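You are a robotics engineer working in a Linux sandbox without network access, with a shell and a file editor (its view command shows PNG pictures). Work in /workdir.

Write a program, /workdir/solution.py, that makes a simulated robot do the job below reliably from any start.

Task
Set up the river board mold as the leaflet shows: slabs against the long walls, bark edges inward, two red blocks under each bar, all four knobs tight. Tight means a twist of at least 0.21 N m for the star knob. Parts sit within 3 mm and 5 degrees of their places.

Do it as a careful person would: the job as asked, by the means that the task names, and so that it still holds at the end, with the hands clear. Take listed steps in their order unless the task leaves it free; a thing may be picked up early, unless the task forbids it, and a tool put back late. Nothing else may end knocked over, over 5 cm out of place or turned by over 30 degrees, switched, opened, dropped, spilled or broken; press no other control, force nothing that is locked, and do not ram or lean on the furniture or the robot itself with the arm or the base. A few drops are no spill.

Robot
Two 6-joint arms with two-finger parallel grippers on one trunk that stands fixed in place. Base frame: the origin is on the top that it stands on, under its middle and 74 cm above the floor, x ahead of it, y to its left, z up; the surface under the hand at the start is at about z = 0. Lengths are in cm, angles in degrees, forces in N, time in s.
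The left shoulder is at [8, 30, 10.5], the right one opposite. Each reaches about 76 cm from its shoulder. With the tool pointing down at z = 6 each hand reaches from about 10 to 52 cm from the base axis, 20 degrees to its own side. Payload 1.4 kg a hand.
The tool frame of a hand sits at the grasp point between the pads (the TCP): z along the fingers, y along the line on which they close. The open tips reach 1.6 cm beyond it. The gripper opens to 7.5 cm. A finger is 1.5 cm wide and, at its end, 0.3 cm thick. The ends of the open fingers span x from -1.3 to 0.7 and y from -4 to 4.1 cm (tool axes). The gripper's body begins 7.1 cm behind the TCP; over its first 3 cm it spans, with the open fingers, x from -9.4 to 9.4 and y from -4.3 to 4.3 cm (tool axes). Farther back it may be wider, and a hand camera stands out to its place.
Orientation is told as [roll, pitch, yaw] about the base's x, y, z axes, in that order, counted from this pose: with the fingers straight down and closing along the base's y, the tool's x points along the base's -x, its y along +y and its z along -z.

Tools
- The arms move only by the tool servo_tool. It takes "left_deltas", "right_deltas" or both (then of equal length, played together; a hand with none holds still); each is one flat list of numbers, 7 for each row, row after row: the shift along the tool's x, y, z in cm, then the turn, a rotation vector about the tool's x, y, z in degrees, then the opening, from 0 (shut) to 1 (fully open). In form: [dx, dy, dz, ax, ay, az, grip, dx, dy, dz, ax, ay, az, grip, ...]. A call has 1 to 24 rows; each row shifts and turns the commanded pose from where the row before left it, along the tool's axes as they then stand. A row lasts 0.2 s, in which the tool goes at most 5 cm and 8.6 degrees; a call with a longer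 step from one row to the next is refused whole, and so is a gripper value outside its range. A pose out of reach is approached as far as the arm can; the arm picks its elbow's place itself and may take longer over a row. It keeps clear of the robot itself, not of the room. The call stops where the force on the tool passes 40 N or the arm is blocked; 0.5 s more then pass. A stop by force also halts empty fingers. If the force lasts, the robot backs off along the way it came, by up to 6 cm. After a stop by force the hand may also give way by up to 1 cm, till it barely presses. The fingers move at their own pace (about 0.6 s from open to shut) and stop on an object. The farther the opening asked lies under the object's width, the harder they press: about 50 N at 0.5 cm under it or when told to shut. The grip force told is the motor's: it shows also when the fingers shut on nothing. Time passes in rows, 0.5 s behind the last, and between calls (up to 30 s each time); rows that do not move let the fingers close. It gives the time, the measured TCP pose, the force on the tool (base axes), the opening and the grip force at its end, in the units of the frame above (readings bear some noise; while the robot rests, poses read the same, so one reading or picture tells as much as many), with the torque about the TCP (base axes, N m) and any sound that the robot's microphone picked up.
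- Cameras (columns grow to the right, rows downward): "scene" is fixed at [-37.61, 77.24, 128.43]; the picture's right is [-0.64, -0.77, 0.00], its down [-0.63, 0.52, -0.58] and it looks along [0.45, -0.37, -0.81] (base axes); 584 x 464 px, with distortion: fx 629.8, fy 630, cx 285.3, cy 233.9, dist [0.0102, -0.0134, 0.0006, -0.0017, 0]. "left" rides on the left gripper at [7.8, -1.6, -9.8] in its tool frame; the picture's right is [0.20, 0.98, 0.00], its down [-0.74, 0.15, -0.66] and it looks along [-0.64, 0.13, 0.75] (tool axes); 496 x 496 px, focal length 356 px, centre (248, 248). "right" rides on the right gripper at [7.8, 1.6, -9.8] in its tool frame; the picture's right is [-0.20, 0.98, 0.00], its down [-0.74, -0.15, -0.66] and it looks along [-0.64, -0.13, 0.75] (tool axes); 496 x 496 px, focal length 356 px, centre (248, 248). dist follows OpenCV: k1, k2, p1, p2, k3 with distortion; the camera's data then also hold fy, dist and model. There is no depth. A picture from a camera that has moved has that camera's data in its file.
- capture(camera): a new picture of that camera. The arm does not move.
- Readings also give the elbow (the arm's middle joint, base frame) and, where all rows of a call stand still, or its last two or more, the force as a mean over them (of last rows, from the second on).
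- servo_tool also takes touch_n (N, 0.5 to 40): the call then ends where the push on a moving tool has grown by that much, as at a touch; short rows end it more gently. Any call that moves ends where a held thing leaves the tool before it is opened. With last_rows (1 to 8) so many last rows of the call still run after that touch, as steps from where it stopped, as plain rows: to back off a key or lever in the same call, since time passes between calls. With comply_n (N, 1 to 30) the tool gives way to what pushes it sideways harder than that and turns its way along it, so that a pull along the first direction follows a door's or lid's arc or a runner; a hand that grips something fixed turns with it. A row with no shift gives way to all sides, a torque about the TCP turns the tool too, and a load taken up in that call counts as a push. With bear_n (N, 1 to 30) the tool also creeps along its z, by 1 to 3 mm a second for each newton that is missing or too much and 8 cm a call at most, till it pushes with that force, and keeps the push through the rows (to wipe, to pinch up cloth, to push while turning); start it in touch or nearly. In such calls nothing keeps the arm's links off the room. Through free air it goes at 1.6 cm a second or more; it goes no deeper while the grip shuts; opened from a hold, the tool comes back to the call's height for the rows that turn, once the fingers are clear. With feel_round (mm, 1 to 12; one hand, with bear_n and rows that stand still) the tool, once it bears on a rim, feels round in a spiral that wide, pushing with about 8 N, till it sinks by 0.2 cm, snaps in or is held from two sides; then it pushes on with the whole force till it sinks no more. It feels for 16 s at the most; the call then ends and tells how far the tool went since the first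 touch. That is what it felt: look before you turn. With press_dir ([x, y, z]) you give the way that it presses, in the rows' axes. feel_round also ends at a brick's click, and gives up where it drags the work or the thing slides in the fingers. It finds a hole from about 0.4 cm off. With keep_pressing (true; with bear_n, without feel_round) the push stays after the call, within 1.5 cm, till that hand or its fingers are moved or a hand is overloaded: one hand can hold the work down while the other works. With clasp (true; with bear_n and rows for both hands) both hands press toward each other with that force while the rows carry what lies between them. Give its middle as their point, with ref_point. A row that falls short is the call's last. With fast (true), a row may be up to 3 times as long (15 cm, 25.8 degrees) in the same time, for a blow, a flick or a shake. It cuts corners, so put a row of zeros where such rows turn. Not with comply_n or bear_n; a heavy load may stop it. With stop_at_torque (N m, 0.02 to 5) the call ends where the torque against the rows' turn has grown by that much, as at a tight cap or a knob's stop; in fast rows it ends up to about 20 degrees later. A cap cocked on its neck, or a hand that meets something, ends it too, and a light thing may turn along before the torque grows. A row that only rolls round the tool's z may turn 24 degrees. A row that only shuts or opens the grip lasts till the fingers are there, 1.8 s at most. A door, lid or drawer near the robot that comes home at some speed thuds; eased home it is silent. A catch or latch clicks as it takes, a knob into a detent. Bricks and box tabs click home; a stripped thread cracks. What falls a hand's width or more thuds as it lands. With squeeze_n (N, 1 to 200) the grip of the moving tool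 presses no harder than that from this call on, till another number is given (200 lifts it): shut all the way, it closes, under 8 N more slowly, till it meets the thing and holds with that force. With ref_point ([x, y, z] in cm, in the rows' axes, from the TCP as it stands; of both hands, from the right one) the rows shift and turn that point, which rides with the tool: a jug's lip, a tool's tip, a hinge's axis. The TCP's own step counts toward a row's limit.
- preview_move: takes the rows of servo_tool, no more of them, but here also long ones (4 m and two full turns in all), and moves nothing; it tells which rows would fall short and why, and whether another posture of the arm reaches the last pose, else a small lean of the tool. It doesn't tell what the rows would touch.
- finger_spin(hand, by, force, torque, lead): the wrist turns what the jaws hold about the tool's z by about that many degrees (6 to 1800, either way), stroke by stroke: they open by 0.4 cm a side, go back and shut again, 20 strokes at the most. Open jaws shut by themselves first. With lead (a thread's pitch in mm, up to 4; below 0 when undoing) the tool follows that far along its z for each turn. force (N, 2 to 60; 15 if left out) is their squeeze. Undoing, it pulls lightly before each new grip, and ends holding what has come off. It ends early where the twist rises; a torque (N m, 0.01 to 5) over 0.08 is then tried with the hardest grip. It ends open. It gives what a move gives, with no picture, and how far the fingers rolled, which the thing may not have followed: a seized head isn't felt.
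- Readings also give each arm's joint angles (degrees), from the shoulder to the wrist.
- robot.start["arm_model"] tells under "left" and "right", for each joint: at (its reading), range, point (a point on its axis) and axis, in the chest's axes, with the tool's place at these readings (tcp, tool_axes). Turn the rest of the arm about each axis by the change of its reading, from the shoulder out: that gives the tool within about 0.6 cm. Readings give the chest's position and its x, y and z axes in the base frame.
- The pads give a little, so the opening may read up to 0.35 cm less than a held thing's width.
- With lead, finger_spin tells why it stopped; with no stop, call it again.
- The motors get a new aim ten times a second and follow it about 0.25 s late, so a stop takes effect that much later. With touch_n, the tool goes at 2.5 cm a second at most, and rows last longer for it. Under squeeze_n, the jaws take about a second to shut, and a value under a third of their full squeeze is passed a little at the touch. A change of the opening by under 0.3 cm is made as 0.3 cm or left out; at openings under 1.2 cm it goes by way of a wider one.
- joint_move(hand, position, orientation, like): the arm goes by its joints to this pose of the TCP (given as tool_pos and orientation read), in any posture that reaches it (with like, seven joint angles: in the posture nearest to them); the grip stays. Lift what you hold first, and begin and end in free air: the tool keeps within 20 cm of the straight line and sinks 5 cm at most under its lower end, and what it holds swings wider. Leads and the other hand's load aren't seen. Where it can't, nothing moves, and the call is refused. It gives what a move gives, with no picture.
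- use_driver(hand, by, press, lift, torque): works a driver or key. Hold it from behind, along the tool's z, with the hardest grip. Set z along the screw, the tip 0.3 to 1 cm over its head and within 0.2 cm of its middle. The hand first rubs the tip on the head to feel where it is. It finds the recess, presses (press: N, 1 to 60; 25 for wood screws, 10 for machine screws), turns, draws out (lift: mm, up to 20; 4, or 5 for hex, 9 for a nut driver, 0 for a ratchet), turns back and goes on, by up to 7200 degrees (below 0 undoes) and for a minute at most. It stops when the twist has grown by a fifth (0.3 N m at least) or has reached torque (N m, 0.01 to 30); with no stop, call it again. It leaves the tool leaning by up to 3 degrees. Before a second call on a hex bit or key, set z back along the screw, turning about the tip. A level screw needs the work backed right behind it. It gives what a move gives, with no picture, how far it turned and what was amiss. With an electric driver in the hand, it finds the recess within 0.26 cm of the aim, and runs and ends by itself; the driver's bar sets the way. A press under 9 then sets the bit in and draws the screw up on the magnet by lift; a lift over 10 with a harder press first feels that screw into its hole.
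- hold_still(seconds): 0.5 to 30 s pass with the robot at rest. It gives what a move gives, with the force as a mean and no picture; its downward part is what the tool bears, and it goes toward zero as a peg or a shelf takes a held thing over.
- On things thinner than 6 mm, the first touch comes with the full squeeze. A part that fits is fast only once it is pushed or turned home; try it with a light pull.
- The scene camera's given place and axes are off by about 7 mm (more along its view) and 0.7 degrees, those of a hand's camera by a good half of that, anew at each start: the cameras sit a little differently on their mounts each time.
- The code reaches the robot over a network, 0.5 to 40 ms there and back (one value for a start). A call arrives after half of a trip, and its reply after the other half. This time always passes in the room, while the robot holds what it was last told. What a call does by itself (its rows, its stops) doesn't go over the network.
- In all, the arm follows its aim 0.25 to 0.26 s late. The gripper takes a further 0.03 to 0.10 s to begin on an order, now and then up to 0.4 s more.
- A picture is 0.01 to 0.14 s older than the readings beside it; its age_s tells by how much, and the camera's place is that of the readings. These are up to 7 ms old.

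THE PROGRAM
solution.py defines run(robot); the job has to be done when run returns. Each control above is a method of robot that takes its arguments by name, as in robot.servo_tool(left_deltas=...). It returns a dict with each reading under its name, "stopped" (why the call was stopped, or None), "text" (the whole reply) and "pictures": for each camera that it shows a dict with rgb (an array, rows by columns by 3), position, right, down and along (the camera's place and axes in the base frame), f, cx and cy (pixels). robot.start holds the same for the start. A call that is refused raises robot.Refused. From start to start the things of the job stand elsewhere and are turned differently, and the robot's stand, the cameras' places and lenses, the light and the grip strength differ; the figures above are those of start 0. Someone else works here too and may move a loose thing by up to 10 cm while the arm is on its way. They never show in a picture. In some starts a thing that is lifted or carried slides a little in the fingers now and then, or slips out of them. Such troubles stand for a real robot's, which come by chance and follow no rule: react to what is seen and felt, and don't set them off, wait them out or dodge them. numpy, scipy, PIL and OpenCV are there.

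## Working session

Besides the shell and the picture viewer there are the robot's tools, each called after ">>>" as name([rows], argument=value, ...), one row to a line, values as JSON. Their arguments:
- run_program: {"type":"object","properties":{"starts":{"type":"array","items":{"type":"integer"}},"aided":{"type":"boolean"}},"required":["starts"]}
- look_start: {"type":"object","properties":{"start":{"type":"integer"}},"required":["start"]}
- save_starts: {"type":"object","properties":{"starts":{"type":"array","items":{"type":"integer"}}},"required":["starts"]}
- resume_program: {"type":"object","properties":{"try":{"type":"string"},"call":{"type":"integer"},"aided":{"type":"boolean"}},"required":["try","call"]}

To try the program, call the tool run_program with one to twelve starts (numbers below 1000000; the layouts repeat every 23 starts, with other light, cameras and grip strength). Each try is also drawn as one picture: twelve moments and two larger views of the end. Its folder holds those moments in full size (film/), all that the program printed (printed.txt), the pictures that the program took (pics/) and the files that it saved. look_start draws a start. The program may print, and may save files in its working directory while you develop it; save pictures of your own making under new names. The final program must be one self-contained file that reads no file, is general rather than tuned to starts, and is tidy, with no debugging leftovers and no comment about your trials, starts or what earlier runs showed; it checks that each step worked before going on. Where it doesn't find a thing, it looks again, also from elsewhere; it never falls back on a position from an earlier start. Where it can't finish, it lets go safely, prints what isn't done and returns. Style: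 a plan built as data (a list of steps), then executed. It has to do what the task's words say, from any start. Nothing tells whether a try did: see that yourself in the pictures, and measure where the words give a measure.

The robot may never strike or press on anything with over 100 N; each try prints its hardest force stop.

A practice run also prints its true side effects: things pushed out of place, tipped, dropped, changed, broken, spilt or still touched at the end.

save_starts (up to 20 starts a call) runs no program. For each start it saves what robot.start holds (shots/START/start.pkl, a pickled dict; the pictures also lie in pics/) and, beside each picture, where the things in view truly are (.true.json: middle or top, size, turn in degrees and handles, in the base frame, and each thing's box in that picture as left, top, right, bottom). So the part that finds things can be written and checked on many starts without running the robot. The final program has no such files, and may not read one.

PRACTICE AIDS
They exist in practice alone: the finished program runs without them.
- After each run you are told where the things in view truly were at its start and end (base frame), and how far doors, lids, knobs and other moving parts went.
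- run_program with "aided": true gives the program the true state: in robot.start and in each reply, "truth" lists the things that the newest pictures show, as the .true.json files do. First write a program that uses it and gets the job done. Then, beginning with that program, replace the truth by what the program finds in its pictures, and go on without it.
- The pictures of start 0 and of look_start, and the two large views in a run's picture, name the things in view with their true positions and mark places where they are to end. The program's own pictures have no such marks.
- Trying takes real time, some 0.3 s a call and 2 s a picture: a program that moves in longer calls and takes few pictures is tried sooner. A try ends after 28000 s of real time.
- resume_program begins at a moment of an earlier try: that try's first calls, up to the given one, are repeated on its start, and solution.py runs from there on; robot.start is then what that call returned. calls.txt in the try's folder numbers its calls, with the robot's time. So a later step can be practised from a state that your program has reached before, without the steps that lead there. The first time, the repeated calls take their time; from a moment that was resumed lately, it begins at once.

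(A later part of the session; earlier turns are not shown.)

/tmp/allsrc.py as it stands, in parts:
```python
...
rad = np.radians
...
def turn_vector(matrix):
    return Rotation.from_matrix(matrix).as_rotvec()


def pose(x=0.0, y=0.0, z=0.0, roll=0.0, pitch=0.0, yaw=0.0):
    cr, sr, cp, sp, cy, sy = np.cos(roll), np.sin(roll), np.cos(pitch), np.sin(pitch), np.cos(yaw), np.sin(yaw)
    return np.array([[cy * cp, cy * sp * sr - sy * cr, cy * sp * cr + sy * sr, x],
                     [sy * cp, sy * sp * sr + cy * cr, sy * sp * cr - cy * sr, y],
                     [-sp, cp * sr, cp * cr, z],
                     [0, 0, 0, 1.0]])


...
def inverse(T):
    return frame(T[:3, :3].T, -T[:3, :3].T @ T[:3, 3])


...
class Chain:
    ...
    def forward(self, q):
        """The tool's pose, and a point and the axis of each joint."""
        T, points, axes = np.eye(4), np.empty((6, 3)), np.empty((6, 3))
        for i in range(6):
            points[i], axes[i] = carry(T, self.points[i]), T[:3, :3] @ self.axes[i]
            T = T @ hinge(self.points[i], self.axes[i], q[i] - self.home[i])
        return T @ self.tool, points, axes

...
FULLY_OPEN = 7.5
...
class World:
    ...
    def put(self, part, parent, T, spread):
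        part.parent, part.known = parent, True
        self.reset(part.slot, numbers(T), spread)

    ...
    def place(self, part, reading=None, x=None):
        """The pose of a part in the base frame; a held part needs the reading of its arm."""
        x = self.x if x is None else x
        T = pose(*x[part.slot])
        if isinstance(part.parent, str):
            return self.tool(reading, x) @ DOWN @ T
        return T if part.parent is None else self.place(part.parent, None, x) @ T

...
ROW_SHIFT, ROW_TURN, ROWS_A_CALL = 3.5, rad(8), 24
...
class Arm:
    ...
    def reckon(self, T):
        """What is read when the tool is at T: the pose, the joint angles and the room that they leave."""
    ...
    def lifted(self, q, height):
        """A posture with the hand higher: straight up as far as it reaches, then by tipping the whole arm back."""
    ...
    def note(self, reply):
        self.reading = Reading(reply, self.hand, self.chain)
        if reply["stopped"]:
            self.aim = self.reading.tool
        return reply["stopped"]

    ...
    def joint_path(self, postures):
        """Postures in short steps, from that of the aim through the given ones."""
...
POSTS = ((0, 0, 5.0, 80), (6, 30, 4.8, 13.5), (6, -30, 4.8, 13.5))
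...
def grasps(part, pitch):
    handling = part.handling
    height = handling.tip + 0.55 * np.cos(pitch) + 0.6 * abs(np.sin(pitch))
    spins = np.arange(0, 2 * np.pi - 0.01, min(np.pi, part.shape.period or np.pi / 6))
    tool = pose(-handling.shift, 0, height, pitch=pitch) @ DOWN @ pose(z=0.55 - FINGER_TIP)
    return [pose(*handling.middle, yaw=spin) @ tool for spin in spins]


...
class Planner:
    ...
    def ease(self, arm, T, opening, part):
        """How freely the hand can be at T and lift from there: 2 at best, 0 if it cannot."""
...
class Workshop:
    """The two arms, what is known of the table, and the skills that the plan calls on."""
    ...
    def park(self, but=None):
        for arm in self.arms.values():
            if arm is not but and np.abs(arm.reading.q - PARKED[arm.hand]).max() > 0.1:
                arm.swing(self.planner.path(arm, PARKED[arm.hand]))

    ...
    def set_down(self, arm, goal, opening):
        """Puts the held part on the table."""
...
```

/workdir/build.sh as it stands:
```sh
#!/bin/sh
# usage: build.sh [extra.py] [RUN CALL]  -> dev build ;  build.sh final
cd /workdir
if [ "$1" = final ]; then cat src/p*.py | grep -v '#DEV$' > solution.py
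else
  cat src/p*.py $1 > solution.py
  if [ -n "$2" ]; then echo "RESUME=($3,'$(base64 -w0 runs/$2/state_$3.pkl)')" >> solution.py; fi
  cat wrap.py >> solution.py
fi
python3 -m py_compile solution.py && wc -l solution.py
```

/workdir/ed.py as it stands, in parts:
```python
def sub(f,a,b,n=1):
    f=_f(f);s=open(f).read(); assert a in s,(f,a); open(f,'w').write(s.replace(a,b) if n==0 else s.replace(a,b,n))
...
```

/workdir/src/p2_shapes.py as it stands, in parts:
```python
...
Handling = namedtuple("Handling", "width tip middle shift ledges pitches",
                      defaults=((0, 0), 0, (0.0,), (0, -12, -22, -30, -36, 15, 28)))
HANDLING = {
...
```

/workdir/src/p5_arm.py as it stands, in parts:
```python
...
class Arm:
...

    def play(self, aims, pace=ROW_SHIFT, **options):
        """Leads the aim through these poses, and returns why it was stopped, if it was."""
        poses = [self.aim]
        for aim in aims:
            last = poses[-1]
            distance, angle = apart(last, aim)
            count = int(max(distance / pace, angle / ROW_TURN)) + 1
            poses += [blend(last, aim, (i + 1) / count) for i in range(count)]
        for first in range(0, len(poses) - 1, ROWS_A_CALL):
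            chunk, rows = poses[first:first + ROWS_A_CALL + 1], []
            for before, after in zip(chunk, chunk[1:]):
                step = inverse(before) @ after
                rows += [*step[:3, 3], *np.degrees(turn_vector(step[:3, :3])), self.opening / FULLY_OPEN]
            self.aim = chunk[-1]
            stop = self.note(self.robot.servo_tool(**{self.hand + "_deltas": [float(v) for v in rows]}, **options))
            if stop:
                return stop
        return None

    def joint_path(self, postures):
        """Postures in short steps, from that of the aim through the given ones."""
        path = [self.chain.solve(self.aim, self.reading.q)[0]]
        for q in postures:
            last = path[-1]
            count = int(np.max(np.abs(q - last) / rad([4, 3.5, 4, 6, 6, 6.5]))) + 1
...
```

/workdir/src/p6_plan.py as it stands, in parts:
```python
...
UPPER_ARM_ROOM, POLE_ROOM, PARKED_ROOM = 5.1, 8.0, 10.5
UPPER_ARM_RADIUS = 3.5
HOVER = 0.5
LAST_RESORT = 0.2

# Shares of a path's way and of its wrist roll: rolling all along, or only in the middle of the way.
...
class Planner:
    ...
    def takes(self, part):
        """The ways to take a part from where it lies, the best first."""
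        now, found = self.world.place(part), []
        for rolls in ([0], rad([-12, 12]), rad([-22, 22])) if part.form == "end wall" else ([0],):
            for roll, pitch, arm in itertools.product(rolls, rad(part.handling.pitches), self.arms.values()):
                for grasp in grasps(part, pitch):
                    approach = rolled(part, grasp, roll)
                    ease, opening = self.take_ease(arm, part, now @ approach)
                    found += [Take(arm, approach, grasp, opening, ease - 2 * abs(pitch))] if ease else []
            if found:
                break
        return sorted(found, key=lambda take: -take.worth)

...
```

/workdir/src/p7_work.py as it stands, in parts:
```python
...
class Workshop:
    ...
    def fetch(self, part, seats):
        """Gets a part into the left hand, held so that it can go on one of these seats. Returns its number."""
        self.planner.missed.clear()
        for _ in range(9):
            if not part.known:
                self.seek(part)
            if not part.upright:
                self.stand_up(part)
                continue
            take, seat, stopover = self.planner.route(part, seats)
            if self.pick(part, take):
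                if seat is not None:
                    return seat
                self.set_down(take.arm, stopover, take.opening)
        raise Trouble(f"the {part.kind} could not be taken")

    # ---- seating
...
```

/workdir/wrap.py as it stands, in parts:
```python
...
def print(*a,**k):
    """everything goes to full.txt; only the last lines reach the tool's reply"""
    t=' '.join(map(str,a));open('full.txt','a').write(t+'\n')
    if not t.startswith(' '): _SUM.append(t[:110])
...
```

```bash
cd /workdir; cut -c1-330 runs/048_start105/full.txt | sed 's/the arm would meet the robot.s body/BODY/g; s/ degrees/d/g; s/short by //g' | cut -c1-250 | head -70
```

```text
   0 [ 83. -32. 151.  62.  89.  88.] own -0.1 gap 0.0 0.4s "right hand would fall short: row 7, 8, 9, 10 (row 7: BODY; 0.4 cm and 0.0d; no clear posture reaches the last pose from here)"
   0 [ 87. -26. 148.  58.  89.  62.] own 0.7 gap 0.0 0.4s "right hand would fall short: row 7, 8, 9, 10 (row 7: BODY; 0.4 cm and 0.0d; no clear posture reaches the last pose from here)"
   0 [ 93. -22. 146.  56.  89.  38.] own 1.5 gap 0.2 0.3s "right hand would fall short: row 7, 8, 9, 10 (row 7: BODY; 0.4 cm and 0.0d; no clear posture reaches the last pose from here)"
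   0 [100. -19. 144.  55.  89.  15.] own -0.5 gap -0.9 0.3s "right hand would fall short: row 8, 9, 10 (row 8: BODY; 2.3 cm and 0.0d; no clear posture reaches the last pose from here)"
   0 [108. -19. 144.  55.  90.  -7.] own -4.0 gap -2.7 0.4s "right hand would fall short: row 7, 8, 9, 10 (row 7: BODY; 1.4 cm and 0.0d; no clear posture reaches the last pose from here; it does with the tool turned by [-10.0, -28.0, 0.0]d about the 
   0 [115. -22. 146.  56.  90. -30.] own -0.9 gap 0.5 0.2s "right hand would fall short: row 8, 9, 10 (row 8: BODY; 0.8 cm and 0.0d; no clear posture reaches the last pose from here; it does with the tool turned by [-12.0, 9.0, 0.0]d about the base a
   0 [121. -27. 148.  58.  90. -54.] own 0.1 gap 0.2 0.3s "right hand would fall short: row 7, 8, 9, 10 (row 7: BODY; 0.4 cm and 0.0d; no clear posture reaches the last pose from here)"
   0 [124. -33. 151.  62.  90. -81.] own -0.2 gap 0.0 0.3s "right hand would fall short: row 8, 9, 10 (row 8: BODY; 2.2 cm and 0.0d; no clear posture reaches the last pose from here)"
  15 [ 64. -24. 151.  60.  76.  69.] own 0.4 gap 0.0 0.3s "right hand would fall short: row 8, 9, 10 (row 8: BODY; 2.3 cm and 0.0d; no clear posture reaches the last pose from here)"
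  15 [ 74. -12. 144.  60.  79.  48.] own 1.5 gap 0.0 0.4s "right hand would fall short: row 8, 9, 10 (row 8: BODY; 2.3 cm and 0.0d; no clear posture reaches the last pose from here)"
  15 [ 86.  -5. 138.  61.  83.  30.] own 3.2 gap 0.6 0.3s "right hand would fall short: row 8, 9, 10 (row 8: BODY; 2.2 cm and 0.0d; no clear posture reaches the last pose from here)"
  15 [ 98.  -2. 135.  62.  87.  13.] own -0.3 gap -0.8 0.3s "right hand would fall short: row 8, 9, 10 (row 8: BODY; 1.9 cm and 0.0d; no clear posture reaches the last pose from here; it does with the tool turned by [-10.0, 11.0, -3.0]d about the bas
  15 [111.  -2. 135.  62.  92.  -4.] own -1.2 gap 0.3 0.3s "right hand would fall short: row 6, 7, 8, 9, 10 (row 6: BODY; 0.3 cm and 2.0d; no clear posture reaches the last pose from here; it does with the tool turned by [-5.0, -14.0, 3.0]d about the
  15 [123.  -6. 139.  61.  97. -22.] own -0.4 gap 0.9 0.2s "right hand would fall short: row 10 (row 10: BODY; 1.8 cm and 0.0d; no clear posture reaches the last pose from here; it does with the tool turned by [-9.0, -12.0, 0.0]d about the base axes)
  15 [134. -14. 144.  60. 101. -40.] own 1.1 gap 0.2 0.3s "right hand would fall short: row 7, 8, 9, 10 (row 7: BODY; 0.4 cm and 0.0d; no clear posture reaches the last pose from here)"
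  15 [144. -26. 152.  60. 104. -60.] own -0.1 gap -0.4 0.4s "right hand would fall short: row 7, 8, 9, 10 (row 7: BODY; 0.4 cm and 0.0d; no clear posture reaches the last pose from here)"
  15 [149. -44. 159.  64. 105. -87.] own -2.2 gap -1.4 0.5s "right hand would fall short: row 4, 5, 6, 7, 8, 9, 10 (row 4: BODY; 2.2 cm and 9.0d; no clear posture reaches the last pose from here)"
  15 [ 59. -41. 158.  64.  74.  94.] own -2.3 gap -1.0 0.6s "right hand would fall short: row 3, 4, 5, 6, 7, 8, 9, 10 (row 3: BODY; 2.3 cm and 7.0d; no clear posture reaches the last pose from here)"
  28 [ 53. -11. 150.  60.  67.  54.] own 0.8 gap -0.4 0.3s "right hand would fall short: row 8, 9, 10 (row 8: BODY; 2.3 cm and 0.0d; no clear posture reaches the last pose from here)"
  28 [ 68.   1. 140.  63.  73.  39.] own 2.5 gap 0.0 0.3s "right hand would fall short: row 8, 9, 10 (row 8: BODY; 2.2 cm and 0.0d; no clear posture reaches the last pose from here)"
  28 [ 82.   9. 132.  67.  79.  24.] own 2.3 gap 0.5 0.3s "right hand would fall short: row 8, 9, 10 (row 8: BODY; 2.1 cm and 0.0d; no clear posture reaches the last pose from here)"
  28 [ 97.  12. 127.  69.  86.  11.] own -4.6 gap -4.8 0.3s "right hand would fall short: row 7, 8, 9, 10 (row 7: BODY; 0.8 cm and 0.0d; no clear posture reaches the last pose from here; it does with the tool turned by [11.0, 9.0, -5.0]d about the ba
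  28 [112.  12. 128.  69.  94.  -3.] own -2.0 gap -2.1 0.4s "right hand would fall short: row 6, 7, 8, 9, 10 (row 6: BODY; 2.4 cm and 15.0d; no clear posture reaches the last pose from here; it does with the tool turned by [6.0, -12.0, 7.0]d about th
  28 [127.   8. 132.  66. 101. -16.] own 0.4 gap 0.6 0.2s 'every row is in reach'
  28 [141.  -0. 140.  62. 107. -30.] own 1.8 gap 0.2 0.4s "right hand would fall short: row 7, 8, 9, 10 (row 7: BODY; 0.4 cm and 0.0d; no clear posture reaches the last pose from here)"
  28 [156. -13. 151.  60. 113. -46.] own 0.1 gap -0.5 0.4s "right hand would fall short: row 7, 8, 9, 10 (row 7: BODY; 0.5 cm and 0.0d; no clear posture reaches the last pose from here)"
  28 [170. -34. 161.  62. 117. -63.] own -1.1 gap -1.4 0.5s "right hand would fall short: row 4, 5, 6, 7, 8, 9, 10 (row 4: BODY; 9.3 cm and 36.0d; no clear posture reaches the last pose from here)"
  28 [ 28. -63. 167.  78.  62.  93.] own -4.6 gap -5.0 1.3s "right hand would fall short: row 2, 3, 4, 5, 6, 7, 8, 9, 10 (row 2: BODY; 2.7 cm and 8.0d; no clear posture reaches the last pose from here)"
  28 [ 39. -31. 161.  62.  64.  71.] own -1.1 gap -1.0 0.7s "right hand would fall short: row 3, 4, 5, 6, 7, 8, 9, 10 (row 3: BODY; 8.6 cm and 27.0d; no clear posture reaches the last pose from here)"
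  40 [ 46.   4. 148.  60.  62.  43.] own 1.2 gap -0.5 0.3s "right hand would fall short: row 8, 9, 10 (row 8: BODY; 2.2 cm and 0.0d; no clear posture reaches the last pose from here)"
  40 [ 64.  14. 135.  67.  69.  31.] own 3.5 gap 0.0 0.3s "right hand would fall short: row 8, 9, 10 (row 8: BODY; 2.1 cm and 0.0d; no clear posture reaches the last pose from here)"
  40 [ 80.  21. 126.  72.  77.  20.] own 2.9 gap 0.5 0.3s "right hand would fall short: row 8, 9, 10 (row 8: BODY; 2.1 cm and 1.0d; no clear posture reaches the last pose from here)"
  40 [ 97.  24. 121.  75.  85.   9.] own -5.5 gap -5.6 0.3s "right hand would fall short: row 7, 8, 9, 10 (row 7: BODY; 0.7 cm and 1.0d; no clear posture reaches the last pose from here; it does with the tool turned by [-19.0, 17.0, -15.0]d about the
  40 [113.  24. 121.  75.  94.  -1.] own -1.9 gap -2.3 0.4s "right hand would fall short: row 5, 6, 7, 8, 9, 10 (row 5: BODY; 0.9 cm and 0.0d; no clear posture reaches the last pose from here; it does with the tool turned by [13.0, -3.0, 7.0]d about 
  40 [129.  20. 126.  72. 103. -12.] own 1.0 gap -0.7 0.3s 'every row is in reach'
  40 [146.  12. 136.  66. 111. -23.] own 1.3 gap -0.7 0.3s "right hand would fall short: row 7, 8, 9, 10 (row 7: BODY; 0.4 cm and 0.0d; no clear posture reaches the last pose from here; it does with the tool turned by [7.0, -11.0, 6.0]d about the bas
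  40 [163.   1. 148.  60. 118. -34.] own 0.6 gap -0.5 0.4s "right hand would fall short: row 7, 8, 9, 10 (row 7: BODY; 0.4 cm and 0.0d; no clear posture reaches the last pose from here)"
  40 [ -7. -36. 172.  73.  60.  50.] own -5.4 gap -5.2 0.8s "right hand would fall short: row 2, 3, 4, 5, 6, 7, 8, 9, 10 (row 2: BODY; 1.5 cm and 5.0d; no clear posture reaches the last pose from here)"
  40 [ 27. -13. 161.  58.  57.  54.] own -0.1 gap -1.0 0.7s "right hand would fall short: row 3, 4, 5, 6, 7, 8, 9, 10 (row 3: BODY; 8.2 cm and 24.0d; no clear posture reaches the last pose from here)"
  50 [ 43.  16. 145.  62.  58.  35.] own 1.8 gap -0.5 0.3s "right hand would fall short: row 7, 8, 9, 10 (row 7: BODY; 0.6 cm and 0.0d; no clear posture reaches the last pose from here)"
  50 [ 62.  25. 131.  70.  66.  26.] own 4.4 gap 0.0 0.3s "right hand would fall short: row 8, 9, 10 (row 8: BODY; 2.1 cm and 1.0d; no clear posture reaches the last pose from here)"
  50 [ 79.  31. 121.  77.  75.  17.] own 3.5 gap 0.5 0.3s "right hand would fall short: row 8, 9, 10 (row 8: BODY; 1.9 cm and 9.0d; no clear posture reaches the last pose from here; it does with the tool turned by [-13.0, 8.0, -1.0]d about the base a
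  50 [ 96.  34. 115.  81.  85.   8.] own -5.3 gap -5.5 0.4s "right hand would fall short: row 7, 8, 9, 10 (row 7: BODY; 0.7 cm and 2.0d; no clear posture reaches the last pose from here; it does with the tool turned by [2.0, 19.0, -23.0]d about the b
  50 [113.  33. 116.  81.  95.   0.] own -1.7 gap -2.3 0.4s "right hand would fall short: row 4, 5, 6, 7, 8, 9, 10 (row 4: BODY; 5.4 cm and 5.0d; no clear posture reaches the last pose from here; it does with the tool turned by [8.0, -18.0, 23.0]d ab
  50 [130.  30. 121.  77. 105.  -8.] own 1.5 gap -1.4 0.5s "right hand would fall short: row 4, 5, 6, 7, 8, 9, 10 (row 4: BODY; 10.0 cm and 13.0d; another posture of the arm reaches the last pose)"
  50 [148.  23. 132.  70. 114. -17.] own 1.1 gap -1.4 0.3s "right hand would fall short: row 7, 8, 9, 10 (row 7: BODY; 0.5 cm and 4.0d; another posture of the arm reaches the last pose)"
  50 [167.  14. 145.  61. 122. -26.] own 1.1 gap -0.3 0.3s "right hand would fall short: row 7, 8, 9, 10 (row 7: BODY; 0.4 cm and 0.0d; no clear posture reaches the last pose from here; it does with the tool turned by [14.0, -27.0, -2.0]d about the b
  50 [-21.  -8. 172.  60.  62.  32.] own -3.7 gap -5.2 0.9s "right hand would fall short: row 2, 3, 4, 5, 6, 7, 8, 9, 10 (row 2: BODY; 2.8 cm and 8.0d; no clear posture reaches the last pose from here)"
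  50 [ 20.   4. 160.  55.  54.  42.] own 0.3 gap -1.0 0.8s "right hand would fall short: row 3, 4, 5, 6, 7, 8, 9, 10 (row 3: BODY; 7.9 cm and 23.0d; no clear posture reaches the last pose from here)"
 -12 [101. -32. 149.  65. 101. 106.] own -0.2 gap 0.0 0.4s "right hand would fall short: row 7, 8, 9, 10 (row 7: BODY; 0.4 cm and 0.0d; no clear posture reaches the last pose from here)"
 -12 [101. -33. 150.  60. 101.  76.] own 0.3 gap 0.0 0.4s "right hand would fall short: row 7, 8, 9, 10 (row 7: BODY; 0.4 cm and 0.0d; no clear posture reaches the last pose from here)"
 -12 [102. -34. 151.  55.  97.  46.] own 0.0 gap 0.5 0.4s "right hand would fall short: row 7, 8, 9, 10 (row 7: BODY; 0.4 cm and 0.0d; no clear posture reaches the last pose from here)"
 -12 [103. -35. 151.  52.  92.  18.] own -1.2 gap -2.1 0.4s "right hand would fall short: row 7, 8, 9, 10 (row 7: BODY; 0.5 cm and 0.0d; no clear posture reaches the last pose from here)"
 -12 [104. -35. 151.  53.  86. -10.] own -6.2 gap -4.5 0.3s "right hand would fall short: row 6, 7, 8, 9, 10 (row 6: BODY; 1.7 cm and 0.0d; no clear posture reaches the last pose from here)"
 -12 [106. -34. 151.  55.  81. -39.] own -0.7 gap 0.6 0.3s "right hand would fall short: row 8, 9, 10 (row 8: BODY; 0.5 cm and 0.0d; no clear posture reaches the last pose from here)"
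 -12 [107. -33. 150.  60.  78. -68.] own -0.4 gap 0.0 0.3s "right hand would fall short: row 7, 8, 9, 10 (row 7: BODY; 0.4 cm and 0.0d; no clear posture reaches the last pose from here)"
 -12 [107. -31. 149.  65.  78. -99.] own -0.1 gap 0.0 0.3s "right hand would fall short: row 8, 9, 10 (row 8: BODY; 2.2 cm and 0.0d; no clear posture reaches the last pose from here)"
 -22 [115. -34. 151.  62. 111.  90.] own 0.1 gap 0.0 0.4s "right hand would fall short: row 7, 8, 9, 10 (row 7: BODY; 0.5 cm and 0.0d; no clear posture reaches the last pose from here)"
 -22 [113. -43. 154.  56. 107.  56.] own -0.8 gap 0.4 0.3s "right hand would fall short: row 7, 8, 9, 10 (row 7: BODY; 0.5 cm and 0.0d; no clear posture reaches the last pose from here)"
 -22 [107. -49. 156.  52.  96.  21.] own -1.0 gap -2.4 0.4s "right hand would fall short: row 7, 8, 9, 10 (row 7: BODY; 0.5 cm and 0.0d; no clear posture reaches the last pose from here)"
 -22 [100. -48. 156.  52.  82. -14.] own -4.5 gap -5.1 0.4s "right hand would fall short: row 5, 6, 7, 8, 9, 10 (row 5: BODY; 0.5 cm and 0.0d; no clear posture reaches the last pose from here)"
 -22 [ 94. -42. 154.  56.  71. -49.] own -1.0 gap 0.2 0.4s "right hand would fall short: row 8, 9, 10 (row 8: BODY; 1.1 cm and 0.0d; no clear posture reaches the last pose from here)"
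 -22 [ 92. -33. 150.  63.  67. -83.] own -0.4 gap 0.0 0.4s "right hand would fall short: row 7, 8, 9, 10 (row 7: BODY; 0.4 cm and 0.0d; no clear posture reaches the last pose from here)"
  dict_keys(['stopped', 'text', 'right hand would fall short', 'pictures'])
calls 64 pics 0 real 26 robot 25
```

```bash
cd /workdir; cat ed.py; python3 - <<'E'
from ed import *
sub(5,'''        for first in range(0, len(poses) - 1, ROWS_A_CALL):
            chunk, rows = poses[first:first + ROWS_A_CALL + 1], []
            for before, after in zip(chunk, chunk[1:]):
                step = inverse(before) @ after
                rows += [*step[:3, 3], *np.degrees(turn_vector(step[:3, :3])), self.opening / FULLY_OPEN]
            self.aim = chunk[-1]
            stop = self.note(self.robot.servo_tool(**{self.hand + "_deltas": [float(v) for v in rows]}, **options))
            if stop:
                return stop
        return None
''','''        for first in range(0, len(poses) - 1, ROWS_A_CALL):
            chunk = poses[first:first + ROWS_A_CALL + 1]
            self.aim = chunk[-1]
            stop = self.note(self.robot.servo_tool(**self.rows(chunk, self.opening), **options))
            if stop:
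                return stop
        return None

    def admits(self, T, opening):
        """Asks the robot whether its guard against meeting itself lets the tool come down to a pose."""
        now, goal = self.joint_path([])[0], self.reckon(T)[1]
        postures = [*np.linspace(now, self.lifted(goal, 14), 5), self.lifted(goal, 7), goal]
        reply = self.robot.preview_move(**self.rows([self.chain.forward(q)[0] for q in postures], opening))
        print('   admits',np.degrees(goal),opening,reply['text'][:200])  #DEV
        return "no clear posture" not in reply["text"]
''')
sub(5,'''    def play(self, aims''','''    def rows(self, poses, opening):
        """The argument of a call that leads the aim from the first of these poses through the others."""
        steps = [inverse(before) @ after for before, after in zip(poses, poses[1:])]
        rows = [np.r_[step[:3, 3], np.degrees(turn_vector(step[:3, :3])), opening / FULLY_OPEN] for step in steps]
        return {self.hand + "_deltas": np.concatenate(rows).tolist()}

    def play(self, aims''')
sub(6,'''            if found:
                break
        return sorted(''','''            if min(np.hypot(now[0, 3] - x, now[1, 3] - y) for x, y, *_ in POSTS) < NEAR_BODY:
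                found = [take for take in found if take.arm.admits(now @ take.approach, take.opening)]
            if found:
                break
        return sorted(''')
sub(6,'''UPPER_ARM_RADIUS = 3.5
''','''UPPER_ARM_RADIUS = 3.5
# So near a post, the robot is asked whether it would let a hand down.
NEAR_BODY = 17.0
''')
E
grep -n "def joint_path" -A8 src/p5*.py; grep -n "def solve" -A25 src/p1*.py
```

```text
def sub(f,a,b,n=1):
    f=_f(f);s=open(f).read(); assert a in s,(f,a); open(f,'w').write(s.replace(a,b) if n==0 else s.replace(a,b,n))
def between(f,a,b,t):
    f=_f(f);s=open(f).read();i=s.index(a);j=s.index(b,i) if b else len(s);open(f,'w').write(s[:i]+t+s[j:])
import glob
def _f(f): return glob.glob('/workdir/src/p%s*.py'%f)[0] if isinstance(f,int) else f
92:    def joint_path(self, postures):
93-        """Postures in short steps, from that of the aim through the given ones."""
94-        path = [self.chain.solve(self.aim, self.reading.q)[0]]
95-        for q in postures:
96-            last = path[-1]
97-            count = int(np.max(np.abs(q - last) / rad([4, 3.5, 4, 6, 6, 6.5]))) + 1
98-            path += [last + (q - last) * (i + 1) / count for i in range(count)]
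99-        return path
100-
121:    def solve(self, T, near=None):
122-        """The joint angles for a tool pose, and the room that they leave (below 0: out of reach)."""
123-        bearing = self.bearing(T[:2, 3])
124-        spin = wrap(heading(T @ DOWN) - bearing)
125-        q = np.r_[bearing * self.axes[0, 2], self.home[1:5], spin * self.axes[5, 2]] if near is None else near.copy()
126-        for _ in range(25):
127-            now, points, axes = self.forward(q)
128-            miss = np.r_[T[:3, 3] - now[:3, 3], 20 * cv2.Rodrigues(T[:3, :3] @ now[:3, :3].T)[0].ravel()]
129-            if np.linalg.norm(miss) < 0.005:
130-                q[5] = wrap(q[5])
131-                return q, np.minimum(q - self.limits[:, 0], self.limits[:, 1] - q).min()
132-            J = np.hstack([cross(axes, now[:3, 3] - points), 20 * axes]).T
133-            step = np.linalg.solve(J.T @ J + 0.3 * np.eye(6), J.T @ miss)
134-            q += step * min(1, 0.5 / np.abs(step).max())
135-        return q, -1.0
136-
137-
```

```bash
cd /workdir; python3 - <<'E'
from ed import *
sub(7,'''                self.set_down(take.arm, stopover, take.opening)
''','''                self.set_down(take.arm, stopover, take.opening)
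                self.park(but=self.left)
''')
E
cat > x14.py <<'E'


def run(robot):
    np.set_printoptions(precision=2,suppress=True,linewidth=200)
    S=Workshop(robot);W=S.world;P=S.planner;arm=S.arms['right']
    part=[p for p in W.parts if p.kind=='block' and p.parent is None][0]
    global print
    pr=print
    for xy in [(2.95,-17.6),(6,-17.0),(9,-18),(0,-16),(12,-20),(3,-15),(13,-23),(6,-13),(5,-8),(10,-3),(13,-30)]:
        W.put(part,None,pose(*xy),0);now=W.place(part);out=[]
        for pitch in rad([0,15,28,40,-12,-22]):
            for g in grasps(part,pitch):
                T=now@g
                e=[P.ease(arm,T,o,part) for o in (5.4,4.0)]
                if not max(e): continue
                print=lambda *a:None
                a=[arm.admits(T,o) for o in (5.4,4.0)]
                print=pr
                out.append('%.0f/%.0f:%.1f%s,%.1f%s'%(np.degrees(pitch),np.degrees(arm.reckon(T)[1][5]),e[0],'+-'[not a[0]],e[1],'+-'[not a[1]]))
        print(' ',xy,' '.join(out))
E
./build.sh x14.py 047_start105 572
```

```text
1960 solution.py
```

>>> resume_program(try="047_start105", call=572)

```text
start 105: the program ran to its end; ended at 870 s after 288 calls; force stops 0; side effects: none; picture: runs/049_start105/film.png
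truly, at the start (base frame, cm): mold base middle [33.7, 23.1, 3.8], turned -14.0 degrees; long white wall middle [35.0, 40.5, 1.5], turned 0.0 degrees; yellow end wall middle [23.3, 64.6, 1.5], turned 110.0 degrees; clamp bar middle [29.1, 51.4, 0.5], turned -97.0 degrees; long white wall middle [32.1, 45.3, 1.5], turned -2.0 degrees; yellow end wall middle [46.1, 63.7, 1.5], turned -19.0 degrees; clamp bar middle [42.5, -15.1, 0.5], turned 111.0 degrees; dark walnut slab middle [42.1, 2.0, 0.9], turned 169.0 degrees; pale maple slab middle [27.4, -6.7, 0.9], turned 179.0 degrees; red block middle [9.7, -16.6, 0.6], turned 141.0 degrees; red block middle [19.2, -15.9, 0.6], turned -129.0 degrees; red block middle [29.3, -19.8, 0.6], turned -146.0 degrees; star knob middle [22.0, 71.6, 1.0], turned 56.0 degrees; star knob middle [35.5, 57.2, 1.0], turned -172.0 degrees; star knob middle [26.1, -29.3, 1.0], turned -138.0 degrees; star knob middle [36.0, -31.2, 1.0], turned 143.0 degrees
truly, at the end (base frame, cm): mold base middle [33.7, 23.1, 3.8], turned -14.0 degrees; long white wall middle [31.9, 16.3, 3.7], turned 165.0 degrees; yellow end wall middle [22.4, 26.0, 3.7], turned -14.0 degrees; clamp bar middle [29.1, 51.4, 0.5], turned -97.0 degrees; long white wall middle [35.4, 30.0, 3.7], turned -14.0 degrees; yellow end wall middle [44.8, 20.1, 3.7], turned 166.0 degrees; clamp bar middle [42.5, -15.1, 0.5], turned 111.0 degrees; dark walnut slab middle [34.3, 26.7, 3.1], turned -14.0 degrees; pale maple slab middle [32.7, 19.6, 3.1], turned 165.0 degrees; red block middle [2.5, -17.5, 0.6], turned 137.0 degrees; red block middle [38.6, 17.8, 4.6], turned 98.0 degrees; red block middle [28.8, 28.1, 4.6], turned -129.0 degrees; red block middle [40.5, 25.3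, 4.6], turned 109.0 degrees; star knob middle [22.0, 71.6, 1.0], turned 56.0 degrees; star knob middle [35.5, 57.2, 1.0], turned -172.0 degrees; star knob middle [26.1, -29.3, 1.0], turned -138.0 degrees
calls 289 pics 0 real 70 robot 63
```

```bash
cd /workdir; cat runs/049_start105/full.txt
```

```text
  (2.95, -17.6) 0/38:0.0-,1.6- 0/-30:0.1-,0.1- 15/48:0.0-,1.3- 15/30:1.4-,1.7- 15/-22:0.1-,0.1- 15/-40:0.0-,1.4- 28/39:0.0-,1.3- 28/24:1.3-,1.7- 28/-16:1.3+,1.3+ 28/-31:0.0-,1.4- 40/31:0.0-,1.3- 40/20:1.3-,1.5-
  (6, -17.0) 0/50:0.0-,1.3- 0/27:1.9-,2.0- 0/-41:1.3-,1.4- 15/59:0.0-,1.3- 15/40:0.0-,1.3- 15/22:2.0-,1.9- 15/4:0.1+,0.1+ 15/-31:1.3-,1.4- 15/-50:0.0-,1.3- 28/47:0.0-,1.3- 28/32:0.0-,1.3- 28/18:2.0+,1.9+ 28/-23:1.3-,1.4- 28/-38:0.0-,1.3- 40/38:0.0-,1.3- 40/26:0.0-,1.3- 40/15:2.0+,1.9+
  (9, -18) 0/39:1.6-,1.7- 15/49:0.0-,1.4- 15/30:1.6-,1.7- 15/13:1.7+,1.7+ 15/-21:0.0-,0.1- 28/39:0.0-,1.4- 28/25:1.6+,1.7+ 28/11:2.0+,2.0+ 28/-2:1.2+,1.2+ 40/32:0.0-,1.4- 40/21:1.6+,1.7+ 40/10:2.0+,2.0+ 40/-1:1.3+,1.3+ 40/-22:0.0-,1.3-
  (0, -16) 0/72:2.0+,2.0+ 0/47:1.2+,1.2+ 0/23:1.9+,1.9+ 0/-24:0.1-,0.1- 0/-48:2.0+,2.0+ 0/-75:2.0-,2.0- 15/59:2.0+,2.0+ 15/-18:1.7+,1.7+ 15/-37:2.0+,2.0+ 15/-59:1.8+,1.8+ 28/48:2.0+,2.0+ 28/-13:1.3+,1.3+ 28/-29:1.5+,1.3+ 28/-47:0.0+,1.3+ 40/39:2.0+,2.0+ -12/86:2.0+,2.0+ -12/56:2.0+,2.0+ -12/27:1.9+,1.9+ -12/-59:2.0+,2.0+ -12/-90:2.0-,2.0- -22/98:2.0+,2.0+ -22/-102:1.8-,1.8-
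  (12, -20) 0/25:1.3+,1.3+ 15/37:1.8+,1.8+ 15/20:2.0+,2.0+ 15/-30:0.0-,1.2- 28/30:1.7+,1.7+ 28/17:2.0+,2.0+ 28/4:1.3+,1.3+ 28/-9:0.1-,0.1- 28/44:0.0-,1.4- 40/25:1.7+,1.7+ 40/14:2.0+,2.0+ 40/4:2.0+,2.0+ 40/-6:1.3-,1.3- 40/35:0.0+,1.4+
  (3, -15) 0/89:2.0-,2.0- 0/62:2.0-,2.0- 0/37:1.2+,1.2+ 0/14:1.2+,1.2+ 0/-34:1.8+,1.8+ 0/-59:2.0-,2.0- 15/73:2.0-,2.0- 15/50:2.0+,2.0+ 15/-26:1.7+,1.7+ 15/-46:2.0+,2.0+ 28/60:1.9-,2.0- 28/41:2.0+,2.0+ 28/-20:1.6+,1.6+ 28/-36:1.7+,1.7+ 40/49:1.7-,2.0- 40/34:2.0+,2.0+ -12/104:1.7-,1.7- -12/73:2.0-,2.0- -12/44:1.9-,1.9- -12/-41:1.5+,1.5+ -12/-71:2.0-,2.0- -12/-102:1.8-,1.8- -22/85:2.0-,2.0- -22/-83:2.0-,2.0-
  (13, -23) 15/27:1.4+,1.6+ 28/22:2.0+,2.0+ 28/10:1.2+,1.2+ 28/34:0.1+,1.2+ 40/9:1.9+,1.9+ 40/-0:0.0+,0.1+
  (6, -13) 0/80:2.0+,2.0+ 0/53:2.0+,2.0+ 0/29:1.9+,1.9+ 0/-71:2.0+,2.0+ 0/-101:1.9-,1.9- 15/66:2.0+,2.0+ 15/44:2.0+,2.0+ 15/24:1.9+,1.9+ 15/-57:2.0+,2.0+ 28/55:2.0+,2.0+ 28/37:2.0+,2.0+ 28/20:1.8+,1.8+ 28/-46:1.9+,1.9+ 40/46:2.0+,2.0+ 40/30:2.0+,2.0+ 40/17:1.7+,1.7+ -12/92:2.0+,2.0+ -12/62:2.0+,2.0+ -12/33:1.9+,1.9+ -12/-83:2.0+,2.0+ -22/104:1.7+,1.7+ -22/71:2.0+,2.0+ -22/-62:2.0+,2.0+ -22/-95:2.0+,2.0+
  (5, -8) 28/42:0.0+,1.2+ 40/55:1.9+,1.9+ 40/35:1.4+,1.4+
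  (10, -3) 15/20:1.7+,1.7+ 28/60:1.5+,1.5+ 28/37:1.4+,1.4+ 28/18:1.7+,1.7+ 28/89:2.0+,2.0+ 40/52:2.0+,2.0+ 40/32:1.5+,1.5+ 40/81:2.0+,2.0+
  (13, -30) 
calls 289 pics 0 real 70 robot 63
```

```bash
cd /workdir; python3 - <<'E'
from ed import *
sub(2,"-36, 15, 28)))","-36, 15, 28, 38)))")
E
./build.sh "" 047_start105 572 2>&1 | tail -2; cat build.sh
```

```text
1940 solution.py
#!/bin/sh
# usage: build.sh [extra.py] [RUN CALL]  -> dev build ;  build.sh final
cd /workdir
if [ "$1" = final ]; then cat src/p*.py | grep -v '#DEV$' > solution.py
else
  cat src/p*.py $1 > solution.py
  if [ -n "$2" ]; then echo "RESUME=($3,'$(base64 -w0 runs/$2/state_$3.pkl)')" >> solution.py; fi
  cat wrap.py >> solution.py
fi
python3 -m py_compile solution.py && wc -l solution.py
```

>>> resume_program(try="047_start105", call=572, aided=true)

```text
start 105: the program ran to its end; ended at 2091 s after 793 calls; force stops 0; side effects: none; picture: runs/050_start105/film.png
truly, at the start (base frame, cm): mold base middle [33.7, 23.1, 3.8], turned -14.0 degrees; long white wall middle [35.0, 40.5, 1.5], turned 0.0 degrees; yellow end wall middle [23.3, 64.6, 1.5], turned 110.0 degrees; clamp bar middle [29.1, 51.4, 0.5], turned -97.0 degrees; long white wall middle [32.1, 45.3, 1.5], turned -2.0 degrees; yellow end wall middle [46.1, 63.7, 1.5], turned -19.0 degrees; clamp bar middle [42.5, -15.1, 0.5], turned 111.0 degrees; dark walnut slab middle [42.1, 2.0, 0.9], turned 169.0 degrees; pale maple slab middle [27.4, -6.7, 0.9], turned 179.0 degrees; red block middle [9.7, -16.6, 0.6], turned 141.0 degrees; red block middle [19.2, -15.9, 0.6], turned -129.0 degrees; red block middle [29.3, -19.8, 0.6], turned -146.0 degrees; star knob middle [22.0, 71.6, 1.0], turned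 56.0 degrees; star knob middle [35.5, 57.2, 1.0], turned -172.0 degrees; star knob middle [26.1, -29.3, 1.0], turned -138.0 degrees; star knob middle [36.0, -31.2, 1.0], turned 143.0 degrees
truly, at the end (base frame, cm): mold base middle [33.7, 23.1, 3.8], turned -14.0 degrees; long white wall middle [32.1, 16.3, 3.7], turned 165.0 degrees; yellow end wall middle [22.6, 26.0, 3.7], turned -14.0 degrees; clamp bar middle [39.6, 21.5, 5.7], turned -14.0 degrees; long white wall middle [35.5, 29.9, 3.7], turned -14.0 degrees; yellow end wall middle [44.9, 20.1, 3.7], turned 166.0 degrees; clamp bar middle [27.9, 24.5, 5.7], turned -14.0 degrees; dark walnut slab middle [34.5, 26.6, 3.1], turned -14.0 degrees; pale maple slab middle [32.8, 19.6, 3.1], turned 165.0 degrees; red block middle [28.9, 28.1, 4.6], turned -130.0 degrees; star knob middle [26.2, 17.8, 7.1], turned -68.0 degrees; star knob middle [41.3, 28.4, 7.1], turned -98.0 degrees; star knob middle [37.8, 14.8, 7.1], turned -125.0 degrees; star knob middle [29.6, 31.3, 7.1], turned -155.0 degrees; yellow paint jar middle [28.0, -42.0, 5.1], turned -112.0 degrees; green paint jar middle [43.0, -40.0, 5.1], turned -96.0 degrees
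MISSED block 5.36 | Trouble with the block: no way to carry the block was found | MISSED block 0.0 | Trouble with the block: the block is off its place | Trouble with the block: the block is off its place | The mold is set up. | calls 794 pics 64 real 2092 robot 2044
```

```bash
cd /workdir; head -60 runs/050_start105/full.txt | cut -c1-200; python3 t85.py '050_*' | head -1
```

```text
 == checkpoint 572  t=853
   admits [ 92.75 -21.51 145.72  56.32  89.36  37.67] 4.0 right hand would fall short: row 6 (row 6: the arm would meet the robot's body; short by 5.3 cm and 0.0 degrees; no clear posture reaches the 
   admits [115.26 -21.96 145.76  56.38  89.61 -29.81] 5.4 right hand would fall short: row 6 (row 6: the arm would meet the robot's body; short by 3.2 cm and 0.0 degrees; no clear posture reaches the 
   admits [ 74.4  -12.32 144.13  59.9   78.93  48.13] 4.0 right hand would fall short: row 6 (row 6: the arm would meet the robot's body; short by 5.2 cm and 0.0 degrees; no clear posture reaches the 
   admits [ 85.95  -5.25 138.32  61.1   82.9   29.86] 5.4 right hand would fall short: row 6 (row 6: the arm would meet the robot's body; short by 5.2 cm and 0.0 degrees; no clear posture reaches the 
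   admits [122.69  -6.1  138.51  60.96  96.56 -21.74] 5.4 right hand would fall short: row 6 (row 6: the arm would meet the robot's body; short by 1.5 cm and 0.0 degrees; no clear posture reaches the 
   admits [134.16 -13.69 144.39  59.74 100.6  -40.01] 4.0 right hand would fall short: row 6 (row 6: the arm would meet the robot's body; short by 5.4 cm and 0.0 degrees; no clear posture reaches the 
   admits [ 67.72   1.3  139.69  62.85  72.78  38.84] 4.0 right hand would fall short: row 6 (row 6: the arm would meet the robot's body; short by 5.3 cm and 0.0 degrees; no clear posture reaches the 
   admits [ 82.4    8.58 131.73  66.55  79.21  24.48] 5.4 right hand would fall short: row 6 (row 6: the arm would meet the robot's body; short by 5.1 cm and 0.0 degrees; no clear posture reaches the 
   admits [126.65   7.57 132.02  66.25 100.59 -16.2 ] 5.4 every row is in reach
   admits [141.32  -0.36 140.12  62.49 107.11 -30.48] 4.0 right hand would fall short: row 6 (row 6: the arm would meet the robot's body; short by 5.3 cm and 0.0 degrees; no clear posture reaches the 
   admits [ 64.31  12.09 135.92  65.96  69.29  32.61] 4.0 right hand would fall short: row 6 (row 6: the arm would meet the robot's body; short by 5.1 cm and 0.0 degrees; no clear posture reaches the 
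   admits [ 80.61  18.93 126.71  71.26  77.11  20.84] 5.4 right hand would fall short: row 6 (row 6: the arm would meet the robot's body; short by 5.1 cm and 8.0 degrees; no clear posture reaches the 
   excess 1.3
    [pic 0]
   follow block 1.0 0.5
 pick block right [  2.99 -17.6   -0.01] moved 0.07 0.7
   settle [ 1.8  -1.12 -1.7 ] [ 0.11 -0.12 -0.31]
   settle [ 0.8  -0.42  0.1 ] [-0.02 -0.15  0.34]
   settle [ 0.79 -0.64 27.1 ] [-0.07 -0.11  0.2 ]
   settle [ 0.99 -0.94 27.8 ] [-0.19 -0.27  0.3 ]
MISSED block 5.36
   excess 7.4
   admits [ 86.8  -26.75 147.81  59.56  89.4   62.34] 4.0 right hand would fall short: row 6 (row 6: the arm would meet the robot's body; short by 4.1 cm and 0.0 degrees; no clear posture reaches the 
   admits [ 92.75 -22.44 145.36  57.57  89.44  38.29] 4.0 right hand would fall short: row 6 (row 6: the arm would meet the robot's body; short by 4.1 cm and 0.0 degrees; no clear posture reaches the 
   admits [114.79 -22.97 145.42  57.64  89.65 -29.66] 5.4 right hand would fall short: row 6 (row 6: the arm would meet the robot's body; short by 2.9 cm and 0.0 degrees; no clear posture reaches the 
   admits [120.57 -27.57 147.9   59.7   89.73 -53.88] 4.0 right hand would fall short: row 6 (row 6: the arm would meet the robot's body; short by 4.1 cm and 0.0 degrees; no clear posture reaches the 
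   admits [ 74.26 -13.26 143.73  61.24  78.92  48.59] 4.0 right hand would fall short: row 1, 2, 3, 4, 5, 6 (row 1: the arm would meet the robot's body; short by 0.5 cm and 8.0 degrees; no clear postu
   admits [ 85.74  -6.18 137.96  62.41  82.89  30.24] 5.4 right hand would fall short: row 2, 3, 4, 5, 6 (row 2: the arm would meet the robot's body; short by 2.1 cm and 26.0 degrees; no clear posture
   admits [133.74 -14.67 143.95  61.14 100.65 -39.83] 4.0 right hand would fall short: row 6 (row 6: the arm would meet the robot's body; short by 3.9 cm and 0.0 degrees; no clear posture reaches the 
   admits [ 67.43   0.32 139.33  64.26  72.75  39.11] 4.0 right hand would fall short: row 1, 2, 3, 4, 5, 6 (row 1: the arm would meet the robot's body; short by 0.4 cm and 10.0 degrees; no clear post
   admits [ 82.1    7.69 131.36  67.9   79.16  24.73] 5.4 right hand would fall short: row 1, 2, 3, 4, 5, 6 (row 1: the arm would meet the robot's body; short by 0.1 cm and 3.0 degrees; no clear postu
   admits [141.    -1.34 139.66  64.   107.13 -30.21] 4.0 right hand would fall short: row 6 (row 6: the arm would meet the robot's body; short by 3.7 cm and 0.0 degrees; no clear posture reaches the 
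   admits [ 63.95  11.13 135.58  67.4   69.26  32.79] 4.0 right hand would fall short: row 1, 2, 3, 4, 5, 6 (row 1: the arm would meet the robot's body; short by 0.5 cm and 11.0 degrees; no clear post
   admits [ 80.27  18.08 126.34  72.64  77.05  21.01] 5.4 right hand would fall short: row 1, 2, 3, 4, 5, 6 (row 1: the arm would meet the robot's body; short by 0.2 cm and 4.0 degrees; no clear postu
Trouble with the block: no way to carry the block was found
 == checkpoint 608 trouble t=880
 == checkpoint 610  t=885
   admits [ 86.8  -26.75 147.81  59.56  89.4   62.34] 4.0 right hand would fall short: row 6 (row 6: the arm would meet the robot's body; short by 4.1 cm and 0.0 degrees; no clear posture reaches the 
   admits [ 92.75 -22.44 145.36  57.57  89.44  38.29] 4.0 right hand would fall short: row 6 (row 6: the arm would meet the robot's body; short by 3.9 cm and 0.0 degrees; no clear posture reaches the 
   admits [114.79 -22.97 145.42  57.64  89.65 -29.66] 5.4 right hand would fall short: row 6 (row 6: the arm would meet the robot's body; short by 3.0 cm and 0.0 degrees; no clear posture reaches the 
   admits [120.57 -27.57 147.9   59.7   89.73 -53.88] 4.0 right hand would fall short: row 6 (row 6: the arm would meet the robot's body; short by 4.1 cm and 0.0 degrees; no clear posture reaches the 
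   admits [ 74.26 -13.26 143.73  61.24  78.92  48.59] 4.0 right hand would fall short: row 6 (row 6: the arm would meet the robot's body; short by 4.0 cm and 0.0 degrees; no clear posture reaches the 
   admits [ 85.74  -6.18 137.96  62.41  82.89  30.24] 5.4 right hand would fall short: row 6 (row 6: the arm would meet the robot's body; short by 3.7 cm and 0.0 degrees; no clear posture reaches the 
   admits [122.33  -7.05 138.12  62.31  96.59 -21.5 ] 5.4 right hand would fall short: row 6 (row 6: the arm would meet the robot's body; short by 0.7 cm and 0.0 degrees; no clear posture reaches the 
   admits [133.74 -14.67 143.95  61.14 100.65 -39.83] 4.0 right hand would fall short: row 6 (row 6: the arm would meet the robot's body; short by 3.9 cm and 0.0 degrees; no clear posture reaches the 
   admits [ 67.43   0.32 139.33  64.26  72.75  39.11] 4.0 right hand would fall short: row 6 (row 6: the arm would meet the robot's body; short by 3.7 cm and 0.0 degrees; no clear posture reaches the 
   admits [ 82.1    7.69 131.36  67.9   79.16  24.73] 5.4 right hand would fall short: row 6 (row 6: the arm would meet the robot's body; short by 3.6 cm and 0.0 degrees; no clear posture reaches the 
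   admits [126.33   6.66 131.59  67.67 100.58 -15.96] 5.4 every row is in reach
   admits [141.    -1.34 139.66  64.   107.13 -30.21] 4.0 right hand would fall short: row 6 (row 6: the arm would meet the robot's body; short by 3.9 cm and 0.0 degrees; no clear posture reaches the 
   admits [ 63.95  11.13 135.58  67.4   69.26  32.79] 4.0 right hand would fall short: row 6 (row 6: the arm would meet the robot's body; short by 3.7 cm and 0.0 degrees; no clear posture reaches the 
   admits [ 80.27  18.08 126.34  72.64  77.05  21.01] 5.4 right hand would fall short: row 6 (row 6: the arm would meet the robot's body; short by 3.5 cm and 6.0 degrees; no clear posture reaches the 
   excess 2.5
    [pic 1]
   follow block 1.0 0.5
 pick block right [  2.98 -17.56  -0.01] moved 0.05 0.1
   settle [-1.16  1.37  5.14] [0.36 0.46 0.04]
   settle [-1.06  0.27  3.44] [0.3  0.38 0.24]
   settle [-1.06  0.17  3.44] [0.37 0.32 0.19]
   settle [-1.06  0.17  3.44] [0.37 0.32 0.19]
050_start105 block 1.5 2.6 1.3 1.8 | slab 0.4 1.3 | wall 0.5 1.4 | wall 1.1 0.4 | bar 0.8 1.2
```

```bash
cd /workdir; sed -n '60,330p' runs/050_start105/full.txt | grep -v "admits\|\[pic\|follow base" | cut -c1-140 | awk '/settle/{n++; if(n>2) next} !/settle/{n=0} {print}' | head -150
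```

```text
   settle [-1.06  0.17  3.44] [0.37 0.32 0.19]
   settle [-2.99  2.32  9.12] [1.01 0.86 0.08]
MISSED block 0.0
   excess 3.5
   excess 1.2
   follow block 0.1 0.5
    choose block 0.93
    choose block 0.9
    choose fallen block 0.29
 pick block right [  5.15 -15.72  -0.  ] moved 2.85 0.3
  tight path 1.45
   follow block 0.94 0.5
 pick block right [  5.28 -15.74  -0.01] moved 0.13 0.1
   settle [-0.95  0.84 -0.99] [ 0.39 -0.1   0.05]
   settle [-1.3   0.79 -2.66] [0.3  0.07 0.02]
   follow block 1.0 0.075
   held [  0.37   0.1   -2.15  14.15  -7.58 -60.75] 2.14
   settle [-1.05  3.13  0.36] [0.74 0.05 0.03]
   settle [-0.95 -0.07 -0.04] [ 0.    0.22 -0.08]
 set down [ 10.14 -10.54  -0.09   0.01   0.    -0.  ]
   excess 1.2
   follow block 0.96 0.5
 pick block left [ 10.14 -10.59  -0.  ] moved 0.05 0.0
   settle [-1.6  -0.42 -0.57] [-0.03  0.36  0.18]
   settle [-0.21 -1.02 -0.38] [-0.    0.29  0.28]
   follow block 1.0 0.075
   held [ 0.27  0.01 -2.08  0.28 -1.94  0.01] 2.16
   follow block 1.0 0.075
   held [ 0.27  0.01 -2.08  0.28 -1.94  0.01] 2.16
   settle [-1.24  0.18 -2.47] [0.53 0.57 0.32]
   settle [-1.14  0.38 -1.67] [-0.2   0.55 -0.08]
   follow block 0.92 0.075
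   held [ 0.27  0.01 -2.08  0.28 -1.94  0.01] 2.16
  align [ 0.43  0.27 -0.31] [0.43 0.27 0.31]
   settle [ 0.61 -0.43  0.31] [-0.05 -0.33 -0.01]
   settle [0.31 0.47 0.01] [-0.05  0.08  0.07]
   follow block 0.94 0.075
   held [ 0.27  0.01 -2.08  0.28 -1.94  0.01] 2.16
  align [ 0.22 -0.38 -0.05] [0.22 0.38 0.05]
  laid [ 0.22 -0.38  0.95] ('true', array([0.23, 0.42, 0.2 ]))
   follow block 0.96 0.35
 INSPECT block [0.48 0.26 0.11] [0.48 0.26 0.11] ('true', array([0.23, 0.42, 0.2 ]))
 == checkpoint 778  t=971
   follow maple slab 1.0 0.35
 INSPECT maple slab [1.   2.17 0.14] [1.   2.64 0.26] ('true', array([ 1.24,  0.38, -0.  ]))
 == checkpoint 781  t=976
   follow walnut slab 0.99 0.35
 INSPECT walnut slab [-3.14  0.66  0.12] [3.14 0.73 0.14] ('true', array([-2.89,  0.38, -0.  ]))
   settle [-0.23  0.17  0.47] [-0.04  0.26 -0.15]
   settle [-0.77 -0.03 -0.68] [ 0.28  0.28 -0.25]
  push [-0.1  -0.51  1.52] [-2.9  0.3 -2. ]
   follow walnut slab 0.99 0.35
 INSPECT walnut slab [-1.15  0.61 -0.03] [1.15 0.64 0.03] ('true', array([-0.7, -0.1, -0. ]))
 == checkpoint 806  t=1007
   follow block 0.96 0.35
 INSPECT block [0.65 0.73 0.24] [0.65 0.73 0.24] ('true', array([ 0.47, -0.55,  0.2 ]))
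 == checkpoint 809  t=1010
   follow block 0.94 0.35
 INSPECT block [1.12 2.48 0.12] [1.12 2.48 0.12] ('true', array([0.48, 4.33, 0.2 ]))
Trouble with the block: the block is off its place
 == checkpoint 812 trouble t=1013
 == checkpoint 814  t=1015
   excess 1.4
   follow block 0.99 0.35
 INSPECT block [-0.03  0.27  0.37] [0.03 0.27 0.37] ('true', array([-0.38,  1.32,  0.2 ]))
 == checkpoint 817  t=1019
   follow block 0.96 0.35
 INSPECT block [0.92 2.31 0.36] [0.92 2.31 0.36] ('true', array([1.45, 3.81, 0.2 ]))
Trouble with the block: the block is off its place
 == checkpoint 820 trouble t=1022
   excess 1.4
 == checkpoint 822  t=1024
   follow block 0.92 0.5
 pick block left [29.49 27.96 -2.34] moved 0.11 0.0
   settle [ 0.13 -0.49 -0.13] [-0.22  0.03 -0.49]
   settle [1.2  0.4  1.17] [ 0.12 -0.12  0.01]
   follow block 1.0 0.075
   held [ -0.05  -0.02  -1.85  -0.93   3.3  -29.97] 2.16
   follow block 0.98 0.075
   held [ -0.05  -0.02  -1.85  -0.93   3.3  -29.97] 2.16
   settle [0.71 0.42 0.26] [0.03 0.1  0.1 ]
   settle [-0.49 -0.68 -0.24] [ 0.03  0.1  -0.1 ]
   follow block 0.7 0.075
   follow block 0.95 0.3
   held [ -0.05  -0.02  -1.85  -0.93   3.3  -29.97] 2.16
  align [-0.04 -0.91 -0.53] [0.04 0.91 0.53]
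   settle [-0.58 -0.25  1.5 ] [ 0.23 -0.03 -0.23]
   settle [-0.48  0.75  1.7 ] [0.04 0.02 0.17]
   follow block 0.85 0.075
   follow block 0.93 0.3
   held [ -0.05  -0.02  -1.85  -0.93   3.3  -29.97] 2.16
  align [ 0.63 -0.34  1.72] [0.63 0.34 1.72]
  laid [ 0.63 -0.34  2.72] ('true', array([1.15, 2.2 , 1.2 ]))
   excess 1.3
   excess 1.6
   follow block 0.93 0.35
 INSPECT block [1.23 1.01 0.13] [1.23 1.01 0.13] ('true', array([1.15, 2.2 , 0.2 ]))
 == checkpoint 846  t=1047
   follow block 0.97 0.5
 pick block left [41.17 25.16 -1.82] moved 0.08 0.1
   settle [-1.26 -0.43 -1.41] [-0.57  0.29  0.12]
```

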